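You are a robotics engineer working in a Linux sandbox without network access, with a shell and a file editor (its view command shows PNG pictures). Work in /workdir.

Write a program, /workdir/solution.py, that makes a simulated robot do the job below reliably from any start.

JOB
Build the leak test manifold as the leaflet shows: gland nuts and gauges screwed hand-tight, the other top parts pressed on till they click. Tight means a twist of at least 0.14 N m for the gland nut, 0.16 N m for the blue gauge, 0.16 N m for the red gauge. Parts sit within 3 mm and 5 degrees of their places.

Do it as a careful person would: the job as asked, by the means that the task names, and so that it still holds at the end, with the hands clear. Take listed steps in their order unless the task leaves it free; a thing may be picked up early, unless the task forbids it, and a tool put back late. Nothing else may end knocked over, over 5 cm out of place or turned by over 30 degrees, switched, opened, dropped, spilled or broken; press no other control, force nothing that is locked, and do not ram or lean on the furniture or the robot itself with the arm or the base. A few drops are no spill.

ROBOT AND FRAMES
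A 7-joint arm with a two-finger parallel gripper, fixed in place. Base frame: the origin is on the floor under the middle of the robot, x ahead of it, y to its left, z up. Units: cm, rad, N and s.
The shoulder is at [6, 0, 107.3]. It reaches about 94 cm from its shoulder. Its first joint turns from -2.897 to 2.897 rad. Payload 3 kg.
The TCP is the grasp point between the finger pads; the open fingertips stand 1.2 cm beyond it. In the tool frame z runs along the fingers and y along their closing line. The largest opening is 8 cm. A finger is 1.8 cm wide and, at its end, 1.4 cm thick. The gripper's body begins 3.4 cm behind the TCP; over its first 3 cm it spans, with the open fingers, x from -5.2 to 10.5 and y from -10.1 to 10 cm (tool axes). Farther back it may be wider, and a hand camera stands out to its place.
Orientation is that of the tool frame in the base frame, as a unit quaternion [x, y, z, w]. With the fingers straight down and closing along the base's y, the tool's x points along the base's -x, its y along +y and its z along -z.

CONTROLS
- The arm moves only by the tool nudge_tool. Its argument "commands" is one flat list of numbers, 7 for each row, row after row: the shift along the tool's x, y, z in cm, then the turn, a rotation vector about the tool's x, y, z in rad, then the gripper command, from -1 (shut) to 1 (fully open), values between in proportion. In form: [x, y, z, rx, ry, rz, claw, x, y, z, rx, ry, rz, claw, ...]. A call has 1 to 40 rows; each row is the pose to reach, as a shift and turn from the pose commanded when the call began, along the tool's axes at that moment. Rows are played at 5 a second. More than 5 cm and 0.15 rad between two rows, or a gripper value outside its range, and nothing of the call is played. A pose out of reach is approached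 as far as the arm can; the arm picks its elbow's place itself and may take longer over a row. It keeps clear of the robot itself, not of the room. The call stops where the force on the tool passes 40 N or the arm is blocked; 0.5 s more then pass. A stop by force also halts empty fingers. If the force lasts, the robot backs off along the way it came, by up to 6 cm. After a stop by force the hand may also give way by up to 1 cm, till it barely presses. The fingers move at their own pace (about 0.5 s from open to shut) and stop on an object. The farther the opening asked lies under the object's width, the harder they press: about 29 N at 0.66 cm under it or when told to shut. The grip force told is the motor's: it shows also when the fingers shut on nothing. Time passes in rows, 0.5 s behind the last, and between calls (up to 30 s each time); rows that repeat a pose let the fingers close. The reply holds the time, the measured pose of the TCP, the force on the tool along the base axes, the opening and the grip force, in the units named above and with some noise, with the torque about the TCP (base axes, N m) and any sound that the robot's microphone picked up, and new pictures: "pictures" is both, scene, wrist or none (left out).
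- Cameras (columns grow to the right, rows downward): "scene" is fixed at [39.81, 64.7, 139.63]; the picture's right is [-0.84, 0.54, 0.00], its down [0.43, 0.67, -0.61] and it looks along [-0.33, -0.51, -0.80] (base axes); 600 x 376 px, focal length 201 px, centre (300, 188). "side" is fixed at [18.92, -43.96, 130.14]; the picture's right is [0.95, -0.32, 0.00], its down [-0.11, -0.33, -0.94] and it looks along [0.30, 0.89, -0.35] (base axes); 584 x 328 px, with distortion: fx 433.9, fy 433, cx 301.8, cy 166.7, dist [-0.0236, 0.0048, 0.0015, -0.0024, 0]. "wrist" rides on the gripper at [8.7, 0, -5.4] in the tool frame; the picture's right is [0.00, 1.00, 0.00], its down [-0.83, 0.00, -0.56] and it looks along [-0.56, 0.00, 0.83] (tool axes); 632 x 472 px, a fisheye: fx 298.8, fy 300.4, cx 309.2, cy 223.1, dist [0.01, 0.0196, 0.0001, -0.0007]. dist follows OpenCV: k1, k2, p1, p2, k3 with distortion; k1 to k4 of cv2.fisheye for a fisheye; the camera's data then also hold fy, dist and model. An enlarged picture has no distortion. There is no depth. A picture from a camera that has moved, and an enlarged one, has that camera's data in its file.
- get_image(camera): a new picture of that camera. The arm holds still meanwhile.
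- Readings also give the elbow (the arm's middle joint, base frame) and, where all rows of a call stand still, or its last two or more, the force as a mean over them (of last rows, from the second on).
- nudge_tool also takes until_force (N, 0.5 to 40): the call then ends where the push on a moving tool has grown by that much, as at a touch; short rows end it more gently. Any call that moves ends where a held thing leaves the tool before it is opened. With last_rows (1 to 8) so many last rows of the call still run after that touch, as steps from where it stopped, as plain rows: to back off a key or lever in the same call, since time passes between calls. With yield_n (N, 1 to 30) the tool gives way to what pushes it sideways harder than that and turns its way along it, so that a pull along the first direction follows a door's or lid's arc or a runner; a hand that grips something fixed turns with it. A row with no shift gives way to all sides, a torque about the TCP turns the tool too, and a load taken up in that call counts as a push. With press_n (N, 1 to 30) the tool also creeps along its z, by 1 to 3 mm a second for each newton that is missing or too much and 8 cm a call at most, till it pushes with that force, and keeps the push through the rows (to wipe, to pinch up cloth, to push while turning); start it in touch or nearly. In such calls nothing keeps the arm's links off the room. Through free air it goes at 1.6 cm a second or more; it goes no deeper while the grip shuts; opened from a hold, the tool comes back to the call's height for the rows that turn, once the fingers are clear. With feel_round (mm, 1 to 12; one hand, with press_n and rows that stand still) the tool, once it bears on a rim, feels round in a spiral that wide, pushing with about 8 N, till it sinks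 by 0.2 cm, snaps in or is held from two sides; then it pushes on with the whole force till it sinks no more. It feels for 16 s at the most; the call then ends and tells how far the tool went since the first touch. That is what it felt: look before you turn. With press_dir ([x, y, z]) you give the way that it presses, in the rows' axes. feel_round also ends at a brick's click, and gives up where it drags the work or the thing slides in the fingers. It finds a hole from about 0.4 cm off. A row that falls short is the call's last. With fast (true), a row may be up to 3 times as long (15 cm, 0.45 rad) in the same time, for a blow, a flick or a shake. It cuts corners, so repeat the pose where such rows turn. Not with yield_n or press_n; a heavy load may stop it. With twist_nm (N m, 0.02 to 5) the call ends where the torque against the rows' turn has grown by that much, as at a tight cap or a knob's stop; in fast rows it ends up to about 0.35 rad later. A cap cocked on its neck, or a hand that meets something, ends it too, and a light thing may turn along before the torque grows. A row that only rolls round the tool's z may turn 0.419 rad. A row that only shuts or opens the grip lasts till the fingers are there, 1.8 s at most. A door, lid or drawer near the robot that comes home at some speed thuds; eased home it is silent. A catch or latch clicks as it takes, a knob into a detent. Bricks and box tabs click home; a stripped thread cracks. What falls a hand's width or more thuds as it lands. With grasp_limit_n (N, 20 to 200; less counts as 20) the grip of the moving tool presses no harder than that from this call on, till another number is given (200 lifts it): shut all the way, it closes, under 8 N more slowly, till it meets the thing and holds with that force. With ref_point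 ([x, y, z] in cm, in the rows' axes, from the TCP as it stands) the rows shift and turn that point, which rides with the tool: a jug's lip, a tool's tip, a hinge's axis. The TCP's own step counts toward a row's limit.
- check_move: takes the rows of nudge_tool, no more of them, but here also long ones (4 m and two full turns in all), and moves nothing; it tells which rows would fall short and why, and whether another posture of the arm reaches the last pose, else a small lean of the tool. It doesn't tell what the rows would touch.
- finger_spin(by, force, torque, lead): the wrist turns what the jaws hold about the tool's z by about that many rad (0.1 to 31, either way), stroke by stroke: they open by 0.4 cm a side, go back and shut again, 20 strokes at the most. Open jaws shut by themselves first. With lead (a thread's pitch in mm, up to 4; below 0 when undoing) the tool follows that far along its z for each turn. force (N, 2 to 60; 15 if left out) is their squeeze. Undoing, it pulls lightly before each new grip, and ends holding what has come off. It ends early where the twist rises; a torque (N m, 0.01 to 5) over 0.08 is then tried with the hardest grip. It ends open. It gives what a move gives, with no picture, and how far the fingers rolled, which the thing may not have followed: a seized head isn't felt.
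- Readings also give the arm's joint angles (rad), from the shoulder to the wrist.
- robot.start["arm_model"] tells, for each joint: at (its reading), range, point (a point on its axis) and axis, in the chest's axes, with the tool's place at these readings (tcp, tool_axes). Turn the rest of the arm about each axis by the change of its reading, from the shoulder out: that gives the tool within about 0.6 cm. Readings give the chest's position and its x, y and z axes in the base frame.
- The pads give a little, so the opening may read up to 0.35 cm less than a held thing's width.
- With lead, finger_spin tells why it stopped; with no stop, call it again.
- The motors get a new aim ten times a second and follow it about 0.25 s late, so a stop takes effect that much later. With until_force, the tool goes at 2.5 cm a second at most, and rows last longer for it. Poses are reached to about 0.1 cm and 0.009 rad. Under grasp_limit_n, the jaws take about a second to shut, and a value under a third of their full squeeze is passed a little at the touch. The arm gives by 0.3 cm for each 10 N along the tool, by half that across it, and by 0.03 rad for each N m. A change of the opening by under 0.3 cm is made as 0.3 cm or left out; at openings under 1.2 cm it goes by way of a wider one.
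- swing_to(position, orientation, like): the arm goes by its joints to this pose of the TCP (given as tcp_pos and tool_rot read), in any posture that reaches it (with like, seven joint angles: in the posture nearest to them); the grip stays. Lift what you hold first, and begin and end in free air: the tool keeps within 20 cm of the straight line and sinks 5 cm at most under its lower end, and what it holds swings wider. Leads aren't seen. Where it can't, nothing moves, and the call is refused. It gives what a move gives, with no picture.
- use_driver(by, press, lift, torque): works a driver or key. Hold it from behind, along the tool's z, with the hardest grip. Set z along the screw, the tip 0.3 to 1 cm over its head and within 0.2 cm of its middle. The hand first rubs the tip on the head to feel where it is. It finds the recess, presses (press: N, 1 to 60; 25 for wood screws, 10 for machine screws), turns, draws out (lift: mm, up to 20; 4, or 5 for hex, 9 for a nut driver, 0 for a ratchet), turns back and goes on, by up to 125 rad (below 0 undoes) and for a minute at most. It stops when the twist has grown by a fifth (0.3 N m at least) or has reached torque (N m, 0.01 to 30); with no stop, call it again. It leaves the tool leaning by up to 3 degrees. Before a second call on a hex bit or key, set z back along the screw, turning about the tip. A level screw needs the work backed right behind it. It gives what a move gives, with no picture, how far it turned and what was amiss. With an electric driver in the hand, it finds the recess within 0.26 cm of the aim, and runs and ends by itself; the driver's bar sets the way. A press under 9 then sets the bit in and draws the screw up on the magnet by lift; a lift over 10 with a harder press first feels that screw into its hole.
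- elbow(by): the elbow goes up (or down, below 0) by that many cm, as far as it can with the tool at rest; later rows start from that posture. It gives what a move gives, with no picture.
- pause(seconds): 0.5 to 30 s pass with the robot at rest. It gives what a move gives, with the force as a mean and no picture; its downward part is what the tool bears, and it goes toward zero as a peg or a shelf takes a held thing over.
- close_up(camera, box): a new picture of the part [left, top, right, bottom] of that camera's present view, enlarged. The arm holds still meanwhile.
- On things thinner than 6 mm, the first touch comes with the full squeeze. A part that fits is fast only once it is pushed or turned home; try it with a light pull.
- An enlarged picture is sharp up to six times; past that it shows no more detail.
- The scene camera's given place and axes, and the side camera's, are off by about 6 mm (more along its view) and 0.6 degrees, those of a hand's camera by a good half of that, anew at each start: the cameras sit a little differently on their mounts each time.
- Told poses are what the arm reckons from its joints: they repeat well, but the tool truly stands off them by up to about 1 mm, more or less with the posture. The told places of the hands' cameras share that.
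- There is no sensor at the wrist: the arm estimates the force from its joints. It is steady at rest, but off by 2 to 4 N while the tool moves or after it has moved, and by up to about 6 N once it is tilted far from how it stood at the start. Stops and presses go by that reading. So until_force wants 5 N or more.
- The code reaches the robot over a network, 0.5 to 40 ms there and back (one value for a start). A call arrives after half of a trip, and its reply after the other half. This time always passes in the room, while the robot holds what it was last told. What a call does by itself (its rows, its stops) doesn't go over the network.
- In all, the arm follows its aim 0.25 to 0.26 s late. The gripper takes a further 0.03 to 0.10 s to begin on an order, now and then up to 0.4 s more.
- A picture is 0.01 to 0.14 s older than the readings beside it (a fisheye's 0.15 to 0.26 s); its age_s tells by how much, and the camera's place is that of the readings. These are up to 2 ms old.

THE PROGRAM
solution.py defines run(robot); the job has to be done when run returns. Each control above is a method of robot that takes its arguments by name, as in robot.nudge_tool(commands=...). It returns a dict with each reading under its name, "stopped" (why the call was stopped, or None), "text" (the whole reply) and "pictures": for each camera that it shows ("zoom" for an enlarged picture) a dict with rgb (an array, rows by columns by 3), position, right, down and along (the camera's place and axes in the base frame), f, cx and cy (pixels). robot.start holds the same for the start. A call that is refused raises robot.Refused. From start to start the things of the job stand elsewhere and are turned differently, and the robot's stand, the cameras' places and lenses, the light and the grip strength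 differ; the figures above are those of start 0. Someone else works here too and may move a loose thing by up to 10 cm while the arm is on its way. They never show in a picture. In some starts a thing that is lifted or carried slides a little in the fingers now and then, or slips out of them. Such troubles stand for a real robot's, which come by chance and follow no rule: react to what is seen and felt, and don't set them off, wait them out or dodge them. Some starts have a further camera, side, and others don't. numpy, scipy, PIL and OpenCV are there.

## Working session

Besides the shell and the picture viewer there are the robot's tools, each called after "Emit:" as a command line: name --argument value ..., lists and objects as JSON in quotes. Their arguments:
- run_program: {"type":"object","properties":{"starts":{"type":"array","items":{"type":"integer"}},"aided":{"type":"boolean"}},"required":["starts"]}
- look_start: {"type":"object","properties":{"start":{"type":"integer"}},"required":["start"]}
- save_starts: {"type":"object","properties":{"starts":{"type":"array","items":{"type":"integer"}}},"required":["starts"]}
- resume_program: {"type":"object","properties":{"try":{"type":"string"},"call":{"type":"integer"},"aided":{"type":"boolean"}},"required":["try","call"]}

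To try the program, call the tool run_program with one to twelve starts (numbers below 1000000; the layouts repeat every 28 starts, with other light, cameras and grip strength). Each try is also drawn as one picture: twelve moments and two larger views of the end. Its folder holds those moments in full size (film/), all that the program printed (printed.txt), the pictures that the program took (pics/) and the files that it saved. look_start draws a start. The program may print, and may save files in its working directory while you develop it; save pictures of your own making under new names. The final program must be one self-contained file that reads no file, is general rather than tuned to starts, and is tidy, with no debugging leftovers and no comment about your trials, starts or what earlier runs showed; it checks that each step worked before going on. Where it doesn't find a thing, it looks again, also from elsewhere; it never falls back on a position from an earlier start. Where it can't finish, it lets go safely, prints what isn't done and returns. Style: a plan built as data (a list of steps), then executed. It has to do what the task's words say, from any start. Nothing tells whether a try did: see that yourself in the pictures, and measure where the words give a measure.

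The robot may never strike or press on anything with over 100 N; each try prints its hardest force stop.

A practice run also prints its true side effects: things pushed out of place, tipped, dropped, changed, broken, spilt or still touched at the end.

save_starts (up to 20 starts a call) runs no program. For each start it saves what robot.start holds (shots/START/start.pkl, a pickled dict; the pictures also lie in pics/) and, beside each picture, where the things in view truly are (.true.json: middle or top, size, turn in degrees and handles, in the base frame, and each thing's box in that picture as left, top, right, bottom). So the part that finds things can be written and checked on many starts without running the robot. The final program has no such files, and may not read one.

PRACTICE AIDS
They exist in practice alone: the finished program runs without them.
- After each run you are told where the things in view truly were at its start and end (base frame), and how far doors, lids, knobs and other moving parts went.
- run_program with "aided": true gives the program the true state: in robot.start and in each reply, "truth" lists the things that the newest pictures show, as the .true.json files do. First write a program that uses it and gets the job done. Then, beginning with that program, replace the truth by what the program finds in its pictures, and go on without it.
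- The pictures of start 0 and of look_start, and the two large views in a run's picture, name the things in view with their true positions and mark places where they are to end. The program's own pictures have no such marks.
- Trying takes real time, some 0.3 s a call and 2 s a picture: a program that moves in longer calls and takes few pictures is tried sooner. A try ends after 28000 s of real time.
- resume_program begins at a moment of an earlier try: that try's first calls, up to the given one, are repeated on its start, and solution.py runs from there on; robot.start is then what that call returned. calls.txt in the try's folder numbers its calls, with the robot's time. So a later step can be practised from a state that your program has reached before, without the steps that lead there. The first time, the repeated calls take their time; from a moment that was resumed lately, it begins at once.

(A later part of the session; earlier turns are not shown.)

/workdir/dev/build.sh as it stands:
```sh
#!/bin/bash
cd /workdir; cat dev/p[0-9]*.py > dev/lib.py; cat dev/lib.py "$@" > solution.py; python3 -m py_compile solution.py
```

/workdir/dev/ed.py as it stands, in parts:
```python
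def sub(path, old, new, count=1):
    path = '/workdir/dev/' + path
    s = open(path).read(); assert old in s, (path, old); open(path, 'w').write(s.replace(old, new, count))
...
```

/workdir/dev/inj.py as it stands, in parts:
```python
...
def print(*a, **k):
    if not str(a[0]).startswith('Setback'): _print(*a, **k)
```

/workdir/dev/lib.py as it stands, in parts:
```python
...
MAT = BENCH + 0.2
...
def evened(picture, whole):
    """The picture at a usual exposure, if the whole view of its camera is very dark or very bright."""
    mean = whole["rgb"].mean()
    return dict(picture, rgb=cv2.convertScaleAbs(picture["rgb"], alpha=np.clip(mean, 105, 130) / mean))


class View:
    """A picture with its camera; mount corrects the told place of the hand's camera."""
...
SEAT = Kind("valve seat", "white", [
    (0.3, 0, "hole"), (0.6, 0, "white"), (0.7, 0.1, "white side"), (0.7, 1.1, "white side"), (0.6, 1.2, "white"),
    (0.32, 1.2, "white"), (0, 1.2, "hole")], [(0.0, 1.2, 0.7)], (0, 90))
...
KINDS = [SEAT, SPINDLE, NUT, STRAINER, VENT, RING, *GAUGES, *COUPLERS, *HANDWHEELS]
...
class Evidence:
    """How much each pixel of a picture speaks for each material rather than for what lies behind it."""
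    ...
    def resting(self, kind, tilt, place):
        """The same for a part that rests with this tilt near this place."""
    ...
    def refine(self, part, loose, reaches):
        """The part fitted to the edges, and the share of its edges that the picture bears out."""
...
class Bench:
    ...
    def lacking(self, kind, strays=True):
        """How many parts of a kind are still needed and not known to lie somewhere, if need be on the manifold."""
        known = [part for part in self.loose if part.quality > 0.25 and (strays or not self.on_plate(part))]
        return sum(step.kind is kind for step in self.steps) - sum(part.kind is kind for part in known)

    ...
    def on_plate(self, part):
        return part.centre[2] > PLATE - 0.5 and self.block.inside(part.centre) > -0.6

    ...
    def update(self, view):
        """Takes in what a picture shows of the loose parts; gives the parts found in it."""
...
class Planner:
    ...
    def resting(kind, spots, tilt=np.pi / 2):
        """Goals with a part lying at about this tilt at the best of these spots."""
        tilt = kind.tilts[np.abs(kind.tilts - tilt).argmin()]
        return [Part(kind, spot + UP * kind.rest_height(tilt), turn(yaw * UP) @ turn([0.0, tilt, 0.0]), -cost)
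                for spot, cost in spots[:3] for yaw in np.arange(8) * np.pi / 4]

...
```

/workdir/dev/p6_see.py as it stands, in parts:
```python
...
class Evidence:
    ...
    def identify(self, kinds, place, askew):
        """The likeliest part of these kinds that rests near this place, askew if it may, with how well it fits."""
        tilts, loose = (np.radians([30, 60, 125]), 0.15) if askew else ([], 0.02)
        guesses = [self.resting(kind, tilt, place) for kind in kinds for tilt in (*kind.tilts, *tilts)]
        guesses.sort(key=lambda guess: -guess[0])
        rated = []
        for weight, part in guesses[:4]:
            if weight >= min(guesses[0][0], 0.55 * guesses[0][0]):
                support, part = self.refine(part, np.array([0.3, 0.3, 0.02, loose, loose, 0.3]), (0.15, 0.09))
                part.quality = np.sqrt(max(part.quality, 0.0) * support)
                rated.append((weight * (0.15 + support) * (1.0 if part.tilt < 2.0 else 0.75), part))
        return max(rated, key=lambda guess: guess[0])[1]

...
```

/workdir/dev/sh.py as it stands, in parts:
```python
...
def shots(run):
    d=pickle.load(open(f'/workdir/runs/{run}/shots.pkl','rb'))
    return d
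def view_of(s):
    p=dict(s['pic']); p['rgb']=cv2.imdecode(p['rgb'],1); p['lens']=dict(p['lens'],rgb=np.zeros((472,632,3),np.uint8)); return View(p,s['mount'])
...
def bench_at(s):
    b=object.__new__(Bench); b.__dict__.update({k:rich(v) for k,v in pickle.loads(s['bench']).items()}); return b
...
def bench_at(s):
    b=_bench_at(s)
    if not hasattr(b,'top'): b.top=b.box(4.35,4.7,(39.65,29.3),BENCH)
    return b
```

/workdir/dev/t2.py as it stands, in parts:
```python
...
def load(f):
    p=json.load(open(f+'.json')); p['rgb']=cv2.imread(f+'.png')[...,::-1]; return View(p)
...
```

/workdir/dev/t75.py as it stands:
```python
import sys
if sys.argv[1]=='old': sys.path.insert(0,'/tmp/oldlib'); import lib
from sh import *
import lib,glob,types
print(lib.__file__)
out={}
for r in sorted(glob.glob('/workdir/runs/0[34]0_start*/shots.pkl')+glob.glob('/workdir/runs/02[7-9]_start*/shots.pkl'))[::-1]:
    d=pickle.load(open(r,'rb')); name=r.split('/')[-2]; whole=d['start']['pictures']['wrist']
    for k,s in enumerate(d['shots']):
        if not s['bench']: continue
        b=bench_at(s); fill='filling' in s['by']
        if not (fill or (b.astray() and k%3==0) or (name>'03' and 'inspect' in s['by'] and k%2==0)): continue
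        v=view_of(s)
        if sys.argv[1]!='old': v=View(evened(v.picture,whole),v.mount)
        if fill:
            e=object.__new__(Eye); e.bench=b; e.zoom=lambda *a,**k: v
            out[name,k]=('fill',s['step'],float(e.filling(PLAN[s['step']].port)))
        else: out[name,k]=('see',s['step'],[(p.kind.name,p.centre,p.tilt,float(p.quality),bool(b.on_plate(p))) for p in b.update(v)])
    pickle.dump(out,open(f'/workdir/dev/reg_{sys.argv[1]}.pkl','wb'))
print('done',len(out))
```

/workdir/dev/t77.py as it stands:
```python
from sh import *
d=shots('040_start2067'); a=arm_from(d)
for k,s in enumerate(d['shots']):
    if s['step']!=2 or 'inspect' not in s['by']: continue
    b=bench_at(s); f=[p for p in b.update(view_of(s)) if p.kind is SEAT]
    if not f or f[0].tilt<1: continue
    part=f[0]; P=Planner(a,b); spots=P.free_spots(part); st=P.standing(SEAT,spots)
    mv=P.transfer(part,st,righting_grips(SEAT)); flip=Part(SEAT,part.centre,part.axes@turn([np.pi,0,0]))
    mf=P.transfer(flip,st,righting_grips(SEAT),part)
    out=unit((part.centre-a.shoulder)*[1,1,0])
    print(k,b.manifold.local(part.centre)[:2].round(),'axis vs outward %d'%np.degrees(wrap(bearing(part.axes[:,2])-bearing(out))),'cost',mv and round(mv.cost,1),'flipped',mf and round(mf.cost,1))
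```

View /workdir/pics/m.png

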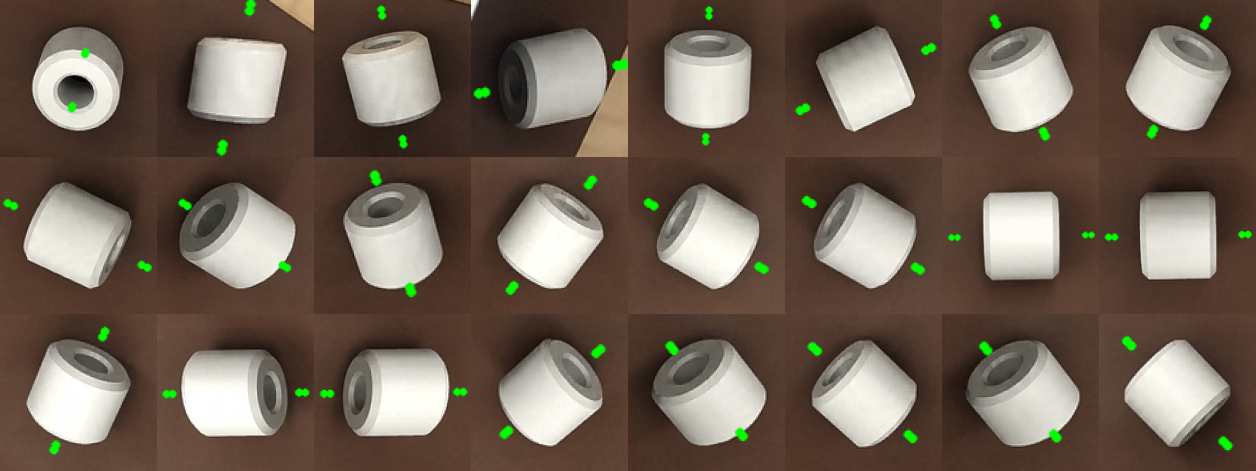

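```bash
cd /workdir/dev; cat > t79.py <<'EOF'
from sh import *
import glob,os
n=0
for r in sorted(glob.glob('/workdir/runs/0[34]0_start*/shots.pkl')+glob.glob('/workdir/runs/02[7-9]_start*/shots.pkl')):
    d=pickle.load(open(r,'rb')); first=next(s for s in d['shots'] if s['bench']); b=bench_at(first); b.loose=[]; b.lost={}; n+=1
    for s in d['shots'][:6]:
        v=view_of(dict(s,mount=first['mount'])); b.update(View(evened(v.picture,d['start']['pictures']['wrist']),v.mount))
    odd=[(k.name,b.lacking(k)) for k in KINDS if b.lacking(k)]+['lying seat' for p in b.loose if p.kind is SEAT and p.tilt>1]
    if odd or len(b.loose)!=19: print(r.split('/')[-2],len(b.loose),odd,flush=True)
print(n)
EOF
export OMP_NUM_THREADS=1; (timeout 570 python t79.py > /tmp/a.txt 2>&1 & timeout 570 python t75.py new > /tmp/b.txt 2>&1; wait); cat /tmp/a.txt; tail -n 1 /tmp/b.txt; python t76.py | sed "s/[(',]//g;s/_start/:/g" | tail -n 3
```

```text
027_start10 19 ['lying seat']
027_start12 21 []
027_start18 19 ['lying seat', 'lying seat', 'lying seat']
027_start5 19 ['lying seat']
028_start21 19 [('valve seat', 1), 'lying seat']
028_start25 21 [('valve seat', 1), ('valve spindle', -1), 'lying seat', 'lying seat']
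028_start26 19 ['lying seat', 'lying seat']
029_start34 19 ['lying seat']
029_start39 19 [('valve seat', -1), ('valve spindle', 1), 'lying seat']
029_start48 19 [('valve seat', -1), ('valve spindle', 1), 'lying seat']
030_start58 19 ['lying seat']
030_start60 20 ['lying seat']
030_start62 19 [('valve spindle', 1), 'lying seat']
done 571
557 [-0.158 -0.038  0.     0.201  0.441] [0.    0.008 0.106 0.146] weak only old/new [1 2]
only old 2 040:2034 16) valve seat 7 0.44 ) 030:79 68) blue gauge 30 0.34 plate)
only new 4 040:2034 16) valve seat 90 0.45 ) 029:36 18) valve spindle 31 0.3 plate) 028:21 60) sight ring 4 0.31 plate) 028:19 30) valve seat 89 0.38 plate)
```

```bash
cd /workdir/dev && cat > t80.py <<'EOF'
from sh import *
import glob
R={'up':[],'ly':[]}
for r in sorted(glob.glob('/workdir/runs/0[34]0_start*/shots.pkl')+glob.glob('/workdir/runs/027_start*/shots.pkl')):
    d=pickle.load(open(r,'rb')); name=r.split('/')[-2]
    for k,s in enumerate(d['shots']):
        if not s['bench'] or s['step']>2 or 'inspect' not in s['by']: continue
        b=bench_at(s); v=view_of(s); v=View(evened(v.picture,d['start']['pictures']['wrist']),v.mount)
        for p in b.update(v):
            if p.kind is not SEAT or p.quality<.3 or b.on_plate(p): continue
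            e=Evidence(v,MAT,b.round_parts,b.rest); sc=[]
            for t in SEAT.tilts:
                w,q=e.resting(SEAT,t,np.r_[p.centre[:2],MAT]); su,q=e.refine(q,np.array([.3,.3,.02,.02,.02,.3]),(.15,.09)); sc.append(w*(.15+su))
            R['ly' if name=='040_start2067' and 16<=k<=48 else 'up'].append((round(float(sc[0]/sc[1]),2),name[9:],k))
for n,v in R.items(): v.sort(); print(n,len(v),v[:8],v[len(v)//2],v[-4:])
EOF
python t80.py
```

```text
up 93 [(0.82, '2034', 15), (0.83, '18', 14), (0.95, '2034', 16), (0.96, '2033', 14), (0.97, '2034', 14), (1.02, '17', 14), (1.03, '79', 16), (1.05, '15', 12)] (1.32, '2031', 15) [(1.48, '2024', 12), (1.5, '2067', 11), (1.5, '59', 14), (1.65, '2031', 10)]
ly 33 [(0.16, '2067', 29), (0.18, '2067', 16), (0.19, '2067', 38), (0.19, '2067', 43), (0.19, '2067', 45), (0.22, '2067', 17), (0.22, '2067', 20), (0.24, '2067', 41)] (0.33, '2067', 34) [(0.4, '2067', 22), (0.4, '2067', 37), (0.41, '2067', 25), (0.41, '2067', 42)]
```

```bash
cd /workdir/dev && python - <<'EOF'
from ed import *
sub('p6_see.py','''                rated.append((weight * (0.15 + support) * (1.0 if part.tilt < 2.0 else 0.75), part))
''','''                unlikely = part.tilt > (1.0 if part.kind is SEAT else 2.0)
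                rated.append((weight * (0.15 + support) * (0.72 if unlikely else 1.0), part))
''')
EOF
./build.sh dev/dbg.py; export OMP_NUM_THREADS=1; (timeout 570 python t79.py > /tmp/a.txt 2>&1 & timeout 570 python t75.py new > /tmp/b.txt 2>&1; wait); cat /tmp/a.txt; tail -n 1 /tmp/b.txt; python t76.py | sed "s/[(',]//g;s/_start/:/g" | tail -n 3; python t77.py | wc -l
```

```text
027_start12 21 []
028_start21 19 [('valve seat', 1)]
028_start25 20 [('valve seat', 1), ('valve spindle', -1)]
030_start60 20 []
030_start62 19 [('valve spindle', 1)]
done 571
557 [-0.158 -0.038  0.     0.201  0.441] [0.    0.007 0.106 0.146] weak only old/new [1 2]
only old 2 040:2034 14) valve seat 90 0.58 ) 030:79 68) blue gauge 30 0.34 plate)
only new 4 040:2034 14) valve seat 5 0.54 ) 029:36 18) valve spindle 31 0.3 plate) 028:21 60) sight ring 4 0.31 plate) 028:19 30) valve seat 89 0.38 plate)
Still running in the background as job /tmp/bash_jobs.1000/6b7811acc91a (pid 3087).
```

```bash
tail -n 1 /tmp/bash_jobs.1000/6b7811acc91a/stdout; cd /workdir; tail -n 3 solution.py | cut -c1-80
```

```text
33
    finally:
        log('end real %d' % (time.time() - T0)); b = JOB[0].bench
        pickle.dump(dict(shots=SHOTS, manifold=(b.manifold.place, b.manifold.yaw
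```

Emit:
run_program --starts '[2031,1050,1014,3013,3040,1010,3017,3051]'

```text
start 2031: the program ran to its end; ended at 1489 s after 655 calls; force stops 0; side effects: none; picture: runs/046_start2031/film.png
truly, at the start (base frame, cm): valve seat middle [43.8, 42.2, 84.8], turned -161.0 degrees; valve spindle middle [47.3, 41.7, 85.9], turned 11.0 degrees; valve seat middle [52.4, 23.6, 84.8], turned 22.0 degrees; valve spindle middle [56.0, 64.0, 85.9], turned 71.0 degrees; valve spindle middle [43.2, 52.8, 85.9], turned 61.0 degrees; gauze strainer middle [48.8, 71.8, 85.3], turned 121.0 degrees; gland nut middle [45.0, 58.3, 84.9], turned -146.0 degrees; gland nut middle [60.7, 65.1, 84.9], turned -164.0 degrees; gland nut middle [49.1, 64.5, 84.9], turned 137.0 degrees; sight ring middle [39.1, 54.9, 84.9], turned -178.0 degrees; safety vent middle [38.9, 38.9, 84.9], turned -160.0 degrees; blue gauge middle [51.5, 30.4, 86.4], turned 162.0 degrees; red gauge middle [44.9, 13.2, 86.4], turned 144.0 degrees; blue coupler middle [67.7, 47.0, 85.4], turned 148.0 degrees; red coupler middle [49.7, 47.1, 85.5], turned 93.0 degrees; blue handwheel middle [43.2, 32.8, 85.2], turned -54.0 degrees
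truly, at the end (base frame, cm): valve seat middle [56.7, 51.0, 87.4], turned -162.0 degrees; valve spindle middle [56.7, 33.0, 89.7], turned 9.0 degrees; valve seat middle [56.7, 42.0, 87.4], turned 22.0 degrees; valve spindle middle [56.7, 42.0, 89.7], turned 73.0 degrees; valve spindle middle [56.7, 51.0, 89.7], turned 61.0 degrees; gauze strainer middle [62.3, 42.0, 87.9], turned 145.0 degrees; gland nut middle [56.7, 51.0, 89.3], turned -151.0 degrees; gland nut middle [56.7, 42.0, 89.3], turned 113.0 degrees; gland nut middle [56.7, 33.0, 89.3], turned 138.0 degrees; sight ring middle [62.3, 42.0, 89.3], turned -178.0 degrees; safety vent middle [56.7, 37.5, 89.6], turned 59.0 degrees; blue gauge middle [62.3, 47.8, 89.9], turned 170.0 degrees; red gauge middle [62.3, 36.2, 89.9], turned 176.0 degrees; blue coupler middle [62.3, 53.3, 90.9], turned 142.0 degrees; red coupler middle [62.3, 30.7, 90.9], turned 166.0 degrees; blue handwheel middle [56.7, 51.0, 91.0], turned -54.0 degrees
The manifold is built.

start 1050: the program ran to its end; ended at 1365 s after 605 calls; force stops 0; side effects: none; picture: runs/046_start1050/film.png
truly, at the start (base frame, cm): valve seat middle [43.3, -62.8, 84.8], turned -98.0 degrees; valve spindle middle [20.9, -46.2, 85.9], turned 22.0 degrees; valve seat middle [55.9, -48.6, 84.8], turned 113.0 degrees; valve spindle middle [26.4, -44.6, 85.9], turned 5.0 degrees; valve seat middle [51.1, -38.1, 84.8], turned 115.0 degrees; valve spindle middle [38.4, -44.6, 85.9], turned 66.0 degrees; gauze strainer middle [38.7, -62.7, 85.3], turned 120.0 degrees; gland nut middle [62.0, -55.5, 84.9], turned 153.0 degrees; gland nut middle [61.3, -47.1, 84.9], turned 10.0 degrees; gland nut middle [29.3, -39.9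, 84.9], turned 22.0 degrees; sight ring middle [43.8, -41.4, 84.9], turned -88.0 degrees; safety vent middle [17.8, -33.4, 84.9], turned -116.0 degrees; blue gauge middle [19.9, -39.2, 86.4], turned 88.0 degrees; red gauge middle [8.9, -66.5, 86.6], turned -4.0 degrees; blue coupler middle [57.2, -34.3, 85.4], turned 35.0 degrees; red coupler middle [65.0, -36.3, 85.5], turned 168.0 degrees
truly, at the end (base frame, cm): valve spindle middle [28.0, -51.7, 89.7], turned 23.0 degrees; valve seat middle [37.0, -51.7, 87.4], turned 111.0 degrees; valve spindle middle [46.0, -51.7, 89.7], turned 5.0 degrees; valve seat middle [46.0, -51.7, 87.4], turned 113.0 degrees; valve spindle middle [37.0, -51.7, 89.7], turned 68.0 degrees; gauze strainer middle [37.0, -57.3, 87.9], turned 114.0 degrees; gland nut middle [37.0, -51.7, 89.3], turned 156.0 degrees; gland nut middle [46.0, -51.7, 89.3], turned 12.0 degrees; gland nut middle [28.0, -51.7, 89.3], turned 11.0 degrees; sight ring middle [37.0, -57.3, 89.3], turned -89.0 degrees; safety vent middle [32.5, -51.7, 89.6], turned 127.0 degrees; blue gauge middle [42.8, -57.3, 89.9], turned 106.0 degrees; red gauge middle [31.2, -57.3, 89.9], turned -106.0 degrees; blue coupler middle [48.3, -57.3, 90.9], turned -143.0 degrees; red coupler middle [25.7, -57.3, 90.9], turned 24.0 degrees; blue handwheel middle [46.0, -51.7, 91.0], turned -39.0 degrees
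The manifold is built.

start 1014: the program ran to its end; ended at 1513 s after 689 calls; force stops 0; side effects: none; picture: runs/046_start1014/film.png
truly, at the start (base frame, cm): valve seat middle [56.1, 63.9, 84.8], turned 133.0 degrees; valve spindle middle [47.8, 34.3, 85.9], turned -76.0 degrees; valve seat middle [55.1, 44.6, 84.8], turned 173.0 degrees; valve spindle middle [43.3, 18.1, 85.9], turned -11.0 degrees; valve seat middle [56.2, 54.3, 84.8], turned 71.0 degrees; valve spindle middle [57.6, 21.4, 85.9], turned -91.0 degrees; gauze strainer middle [52.4, 35.5, 85.3], turned 10.0 degrees; gland nut middle [52.1, 59.4, 84.9], turned -174.0 degrees; gland nut middle [49.5, 49.6, 84.9], turned -86.0 degrees; gland nut middle [45.1, 65.0, 84.9], turned 61.0 degrees; sight ring middle [66.6, 58.4, 84.9], turned -92.0 degrees; safety vent middle [57.8, 26.8, 85.0], turned -11.0 degrees; blue gauge middle [46.0, 12.2, 86.4], turned 118.0 degrees; red gauge middle [67.7, 20.0, 86.0], turned 71.0 degrees; blue coupler middle [72.8, 37.8, 85.4], turned -173.0 degrees; red coupler middle [66.3, 63.9, 85.5], turned 9.0 degrees
truly, at the end (base frame, cm): valve seat middle [61.7, 46.0, 87.4], turned 71.0 degrees; valve spindle middle [61.7, 28.0, 89.7], turned -77.0 degrees; valve seat middle [61.7, 37.0, 87.4], turned 147.0 degrees; valve spindle middle [61.7, 46.0, 89.7], turned -7.0 degrees; valve seat middle [61.7, 28.0, 87.4], turned 72.0 degrees; valve spindle middle [61.7, 37.0, 89.7], turned -86.0 degrees; gauze strainer middle [67.3, 37.0, 87.9], turned 10.0 degrees; gland nut middle [61.7, 37.0, 89.3], turned -174.0 degrees; gland nut middle [61.7, 28.0, 89.3], turned -89.0 degrees; gland nut middle [61.7, 46.0, 89.3], turned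 68.0 degrees; sight ring middle [67.3, 37.0, 89.3], turned -116.0 degrees; safety vent middle [61.7, 32.5, 89.6], turned 87.0 degrees; blue gauge middle [67.3, 42.8, 89.9], turned 126.0 degrees; red gauge middle [67.3, 31.2, 89.9], turned 102.0 degrees; blue coupler middle [67.3, 48.3, 90.9], turned 172.0 degrees; red coupler middle [67.3, 25.7, 90.9], turned -154.0 degrees
Setback: the fingers have missed the valve seat
The manifold is built.

start 3013: the program ran to its end; ended at 1491 s after 676 calls; force stops 1, the hardest at 40 N; side effects: none; picture: runs/046_start3013/film.png
truly, at the start (base frame, cm): valve seat middle [31.1, 44.1, 84.8], turned -129.0 degrees; valve spindle middle [54.1, 26.5, 85.9], turned 48.0 degrees; valve seat middle [58.1, 21.6, 84.8], turned -102.0 degrees; valve spindle middle [54.0, 32.2, 85.9], turned 137.0 degrees; gauze strainer middle [42.9, 54.3, 85.3], turned 172.0 degrees; gland nut middle [57.7, 28.6, 84.9], turned 51.0 degrees; gland nut middle [40.6, 64.4, 84.9], turned 87.0 degrees; gland nut middle [47.1, 20.3, 84.9], turned 159.0 degrees; sight ring middle [40.6, 40.5, 84.9], turned 172.0 degrees; safety vent middle [41.8, 32.4, 84.9], turned -69.0 degrees; blue gauge middle [82.7, 19.3, 86.6], turned -138.0 degrees; red gauge middle [61.3, 10.4, 86.4], turned -64.0 degrees; blue coupler middle [48.8, 27.5, 85.4], turned 20.0 degrees; red coupler middle [36.5, 48.2, 85.5], turned -1.0 degrees; blue handwheel middle [33.1, 39.3, 85.2], turned 70.0 degrees; yellow handwheel middle [63.9, 45.1, 85.2], turned -118.0 degrees
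truly, at the end (base frame, cm): valve seat middle [50.0, 44.3, 87.4], turned -123.0 degrees; valve spindle middle [56.4, 38.0, 89.7], turned 51.0 degrees; valve seat middle [62.7, 31.6, 87.4], turned -102.0 degrees; valve spindle middle [50.0, 44.3, 89.7], turned 134.0 degrees; gauze strainer middle [60.3, 41.9, 87.9], turned 173.0 degrees; gland nut middle [56.4, 38.0, 89.3], turned 38.0 degrees; gland nut middle [50.0, 44.3, 89.3], turned 87.0 degrees; gland nut middle [62.7, 31.6, 89.3], turned 159.0 degrees; sight ring middle [60.3, 41.9, 89.3], turned 172.0 degrees; safety vent middle [59.5, 34.8, 89.6], turned 44.0 degrees; blue gauge middle [56.2, 46.0, 89.9], turned -79.0 degrees; red gauge middle [64.4, 37.8, 89.9], turned -58.0 degrees; blue coupler middle [52.3, 49.9, 90.9], turned -169.0 degrees; red coupler middle [68.3, 33.9, 90.9], turned 129.0 degrees; blue handwheel middle [50.0, 44.3, 91.0], turned 70.0 degrees; yellow handwheel middle [56.4, 38.0, 91.0], turned -119.0 degrees
The manifold is built.

start 3040: the program ran to its end; ended at 1528 s after 671 calls; force stops 0; side effects: none; picture: runs/046_start3040/film.png
truly, at the start (base frame, cm): valve seat middle [60.1, 30.5, 84.8], turned -20.0 degrees; valve spindle middle [52.2, 21.6, 85.9], turned -44.0 degrees; valve seat middle [47.4, 29.0, 84.8], turned -89.0 degrees; valve spindle middle [69.1, 50.1, 85.9], turned 31.0 degrees; valve seat middle [77.9, 38.3, 84.8], turned 65.0 degrees; valve spindle middle [53.1, 32.1, 85.9], turned 165.0 degrees; gauze strainer middle [67.8, 62.6, 85.2], turned -123.0 degrees; gland nut middle [56.3, 38.2, 84.9], turned -178.0 degrees; gland nut middle [49.7, 52.8, 84.9], turned 7.0 degrees; gland nut middle [53.7, 26.6, 84.9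], turned -75.0 degrees; sight ring middle [57.6, 59.6, 84.9], turned -62.0 degrees; safety vent middle [77.9, 20.1, 84.9], turned 104.0 degrees; blue gauge middle [68.5, 15.0, 86.4], turned -10.0 degrees; red gauge middle [77.3, 2.8, 86.4], turned 5.0 degrees; blue coupler middle [63.6, 55.0, 85.4], turned 4.0 degrees; red coupler middle [70.7, 55.7, 85.5], turned 138.0 degrees
truly, at the end (base frame, cm): valve seat middle [66.7, 41.0, 87.4], turned -13.0 degrees; valve spindle middle [66.7, 32.0, 89.7], turned -45.0 degrees; valve seat middle [66.7, 32.0, 87.4], turned -88.0 degrees; valve seat middle [66.7, 23.0, 87.4], turned 68.0 degrees; valve spindle middle [66.7, 23.0, 89.7], turned 168.0 degrees; gauze strainer middle [72.3, 32.0, 87.9], turned -159.0 degrees; gland nut middle [66.7, 41.0, 89.3], turned 173.0 degrees; gland nut middle [66.7, 23.0, 89.3], turned 10.0 degrees; gland nut middle [66.7, 32.0, 89.3], turned -78.0 degrees; sight ring middle [72.3, 32.0, 89.3], turned -67.0 degrees; safety vent middle [66.7, 27.5, 89.6], turned 13.0 degrees; blue gauge middle [72.3, 37.8, 89.9], turned -1.0 degrees; red gauge middle [72.3, 26.2, 89.9], turned 11.0 degrees; blue coupler middle [72.3, 43.3, 90.9], turned 160.0 degrees; red coupler middle [72.3, 20.7, 90.9], turned 155.0 degrees; blue handwheel middle [66.7, 41.0, 91.0], turned -173.0 degrees
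The manifold is built.

start 1010: the program ran to its end; ended at 1440 s after 647 calls; force stops 1, the hardest at 40 N; side effects: none; picture: runs/046_start1010/film.png
truly, at the start (base frame, cm): valve seat middle [50.0, 60.8, 84.8], turned 44.0 degrees; valve spindle middle [27.1, 68.0, 85.9], turned 118.0 degrees; valve seat middle [37.7, 43.8, 84.8], turned 45.0 degrees; valve spindle middle [35.4, 29.4, 85.9], turned -33.0 degrees; valve seat middle [53.4, 37.5, 84.8], turned 108.0 degrees; valve spindle middle [33.0, 63.5, 85.9], turned -110.0 degrees; gauze strainer middle [31.0, 46.4, 85.3], turned 23.0 degrees; gland nut middle [27.2, 33.0, 84.9], turned 61.0 degrees; gland nut middle [30.1, 41.3, 84.9], turned 162.0 degrees; gland nut middle [31.7, 24.7, 84.9], turned 61.0 degrees; sight ring middle [48.4, 65.7, 84.9], turned -153.0 degrees; safety vent middle [48.9, 23.6, 84.9], turned 46.0 degrees; blue gauge middle [51.1, 12.6, 86.4], turned 106.0 degrees; red gauge middle [23.9, 15.9, 86.4], turned -78.0 degrees; blue coupler middle [28.2, 60.5, 85.4], turned 119.0 degrees; red coupler middle [39.0, 61.5, 85.5], turned -95.0 degrees
truly, at the end (base frame, cm): valve seat middle [41.7, 42.0, 87.4], turned 38.0 degrees; valve spindle middle [41.7, 42.0, 89.7], turned 120.0 degrees; valve seat middle [41.7, 51.0, 87.4], turned 57.0 degrees; valve spindle middle [41.7, 33.0, 89.7], turned -36.0 degrees; valve spindle middle [41.7, 51.0, 89.7], turned -114.0 degrees; gauze strainer middle [47.3, 42.0, 87.9], turned 25.0 degrees; gland nut middle [41.7, 51.0, 89.3], turned 53.0 degrees; gland nut middle [41.7, 42.0, 89.3], turned 149.0 degrees; gland nut middle [41.7, 33.0, 89.3], turned 67.0 degrees; sight ring middle [47.3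, 42.0, 89.3], turned -152.0 degrees; safety vent middle [41.7, 37.5, 89.6], turned 28.0 degrees; blue gauge middle [47.3, 47.8, 89.9], turned 149.0 degrees; red gauge middle [47.3, 36.2, 89.9], turned 38.0 degrees; blue coupler middle [47.3, 53.3, 90.9], turned -101.0 degrees; red coupler middle [47.3, 30.7, 90.9], turned 118.0 degrees; blue handwheel middle [41.7, 51.0, 91.0], turned 15.0 degrees
The manifold is built.

start 3017: the program ran to its end; ended at 1476 s after 657 calls; force stops 0; side effects: none; picture: runs/046_start3017/film.png
truly, at the start (base frame, cm): valve seat middle [49.7, 55.4, 84.8], turned 57.0 degrees; valve spindle middle [45.6, 53.9, 85.9], turned 135.0 degrees; valve seat middle [48.4, 47.5, 84.8], turned -19.0 degrees; valve spindle middle [67.5, 25.8, 85.9], turned 98.0 degrees; valve seat middle [49.0, 59.0, 84.8], turned 94.0 degrees; valve spindle middle [68.8, 42.7, 85.9], turned 19.0 degrees; gauze strainer middle [41.5, 37.1, 85.3], turned -120.0 degrees; gland nut middle [67.1, 31.2, 84.9], turned -8.0 degrees; gland nut middle [43.8, 48.8, 84.9], turned -146.0 degrees; gland nut middle [63.0, 62.9, 84.9], turned -63.0 degrees; sight ring middle [47.2, 34.5, 84.9], turned 37.0 degrees; safety vent middle [44.8, 24.8, 84.9], turned -84.0 degrees; blue gauge middle [67.8, 12.6, 86.4], turned -86.0 degrees; red gauge middle [58.6, 23.1, 86.0], turned -37.0 degrees; blue coupler middle [56.0, 59.8, 85.4], turned 35.0 degrees; red coupler middle [54.3, 69.4, 85.5], turned -16.0 degrees
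truly, at the end (base frame, cm): valve seat middle [56.7, 42.0, 87.4], turned 57.0 degrees; valve spindle middle [56.7, 33.0, 89.7], turned 135.0 degrees; valve seat middle [56.7, 51.0, 87.4], turned -20.0 degrees; valve spindle middle [56.7, 51.0, 89.7], turned 98.0 degrees; valve seat middle [56.7, 33.0, 87.4], turned 91.0 degrees; valve spindle middle [56.7, 42.0, 89.7], turned 22.0 degrees; gauze strainer middle [62.3, 42.0, 87.9], turned -98.0 degrees; gland nut middle [56.7, 42.0, 89.3], turned -6.0 degrees; gland nut middle [56.7, 33.0, 89.3], turned -150.0 degrees; gland nut middle [56.7, 51.0, 89.3], turned -90.0 degrees; sight ring middle [62.3, 42.0, 89.3], turned 37.0 degrees; safety vent middle [56.7, 37.5, 89.6], turned 25.0 degrees; blue gauge middle [62.3, 47.8, 89.9], turned -81.0 degrees; red gauge middle [62.3, 36.2, 89.9], turned -32.0 degrees; blue coupler middle [62.3, 53.3, 90.9], turned 173.0 degrees; red coupler middle [62.3, 30.7, 90.9], turned -157.0 degrees
Setback: the red coupler has slipped out
The manifold is built.

start 3051: the program ran to its end; ended at 1375 s after 600 calls; force stops 0; side effects: none; picture: runs/046_start3051/film.png
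truly, at the start (base frame, cm): valve seat middle [21.6, 66.5, 84.8], turned -128.0 degrees; valve spindle middle [36.1, 21.1, 85.9], turned -40.0 degrees; valve seat middle [26.4, 40.6, 84.8], turned 26.0 degrees; valve spindle middle [15.4, 48.2, 85.9], turned 32.0 degrees; valve seat middle [36.1, 59.0, 84.8], turned 59.0 degrees; valve spindle middle [26.7, 28.0, 85.9], turned -93.0 degrees; gauze strainer middle [10.8, 58.0, 85.3], turned -123.0 degrees; gland nut middle [7.2, 54.6, 84.9], turned -129.0 degrees; gland nut middle [18.3, 54.1, 84.9], turned 20.0 degrees; gland nut middle [25.1, 61.8, 84.9], turned -50.0 degrees; sight ring middle [29.7, 37.5, 84.9], turned -29.0 degrees; safety vent middle [24.5, 35.5, 84.9], turned 45.0 degrees; blue gauge middle [50.8, 37.2, 86.4], turned -40.0 degrees; red gauge middle [35.7, 31.6, 86.4], turned -86.0 degrees; blue coupler middle [47.6, 48.1, 85.4], turned -87.0 degrees; red coupler middle [20.6, 39.2, 85.5], turned 28.0 degrees
truly, at the end (base frame, cm): valve seat middle [35.1, 45.0, 87.4], turned -126.0 degrees; valve spindle middle [28.8, 51.4, 89.7], turned -15.0 degrees; valve seat middle [41.5, 38.6, 87.4], turned 26.0 degrees; valve spindle middle [41.5, 38.7, 89.7], turned 31.0 degrees; valve seat middle [28.7, 51.4, 87.4], turned 53.0 degrees; valve spindle middle [35.1, 45.0, 89.7], turned -95.0 degrees; gauze strainer middle [39.1, 49.0, 87.9], turned -123.0 degrees; gland nut middle [28.8, 51.4, 89.3], turned -129.0 degrees; gland nut middle [41.5, 38.7, 89.3], turned 14.0 degrees; gland nut middle [35.1, 45.0, 89.3], turned -44.0 degrees; sight ring middle [39.1, 49.0, 89.3], turned -32.0 degrees; safety vent middle [38.3, 41.9, 89.6], turned -39.0 degrees; blue gauge middle [35.0, 53.1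, 89.9], turned -32.0 degrees; red gauge middle [43.2, 44.9, 89.9], turned -118.0 degrees; blue coupler middle [31.1, 57.0, 90.9], turned 93.0 degrees; red coupler middle [47.1, 41.0, 90.9], turned -173.0 degrees
Setback: the blue coupler has shifted in the fingers
The manifold is built.
```

```bash
cd /workdir && cat dev/build.sh && dev/build.sh && wc -l solution.py && awk 'length>120' solution.py | head && grep -n -i -E "debug|dbg|pickle|open\(|trial|start [0-9]|truth" solution.py | head -20
```

```text
#!/bin/bash
cd /workdir; cat dev/p[0-9]*.py > dev/lib.py; cat dev/lib.py "$@" > solution.py; python3 -m py_compile solution.py
1996 solution.py
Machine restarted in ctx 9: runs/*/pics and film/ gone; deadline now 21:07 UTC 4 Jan
Added evened() (dark OK offline, t73.py STARTS = furnish+survey at gains 1,.45,1.5,2.2); bright x1.5 gives false finds on clipped wood; real brightest starts 1014,1020,3024,3013; darkest 2031,1050
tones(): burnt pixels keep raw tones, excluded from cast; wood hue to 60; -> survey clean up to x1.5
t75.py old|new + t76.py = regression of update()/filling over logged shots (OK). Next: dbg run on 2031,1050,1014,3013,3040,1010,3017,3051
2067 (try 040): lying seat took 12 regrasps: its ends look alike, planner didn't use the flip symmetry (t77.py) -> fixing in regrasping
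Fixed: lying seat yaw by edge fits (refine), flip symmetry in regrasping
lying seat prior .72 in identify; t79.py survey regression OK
```

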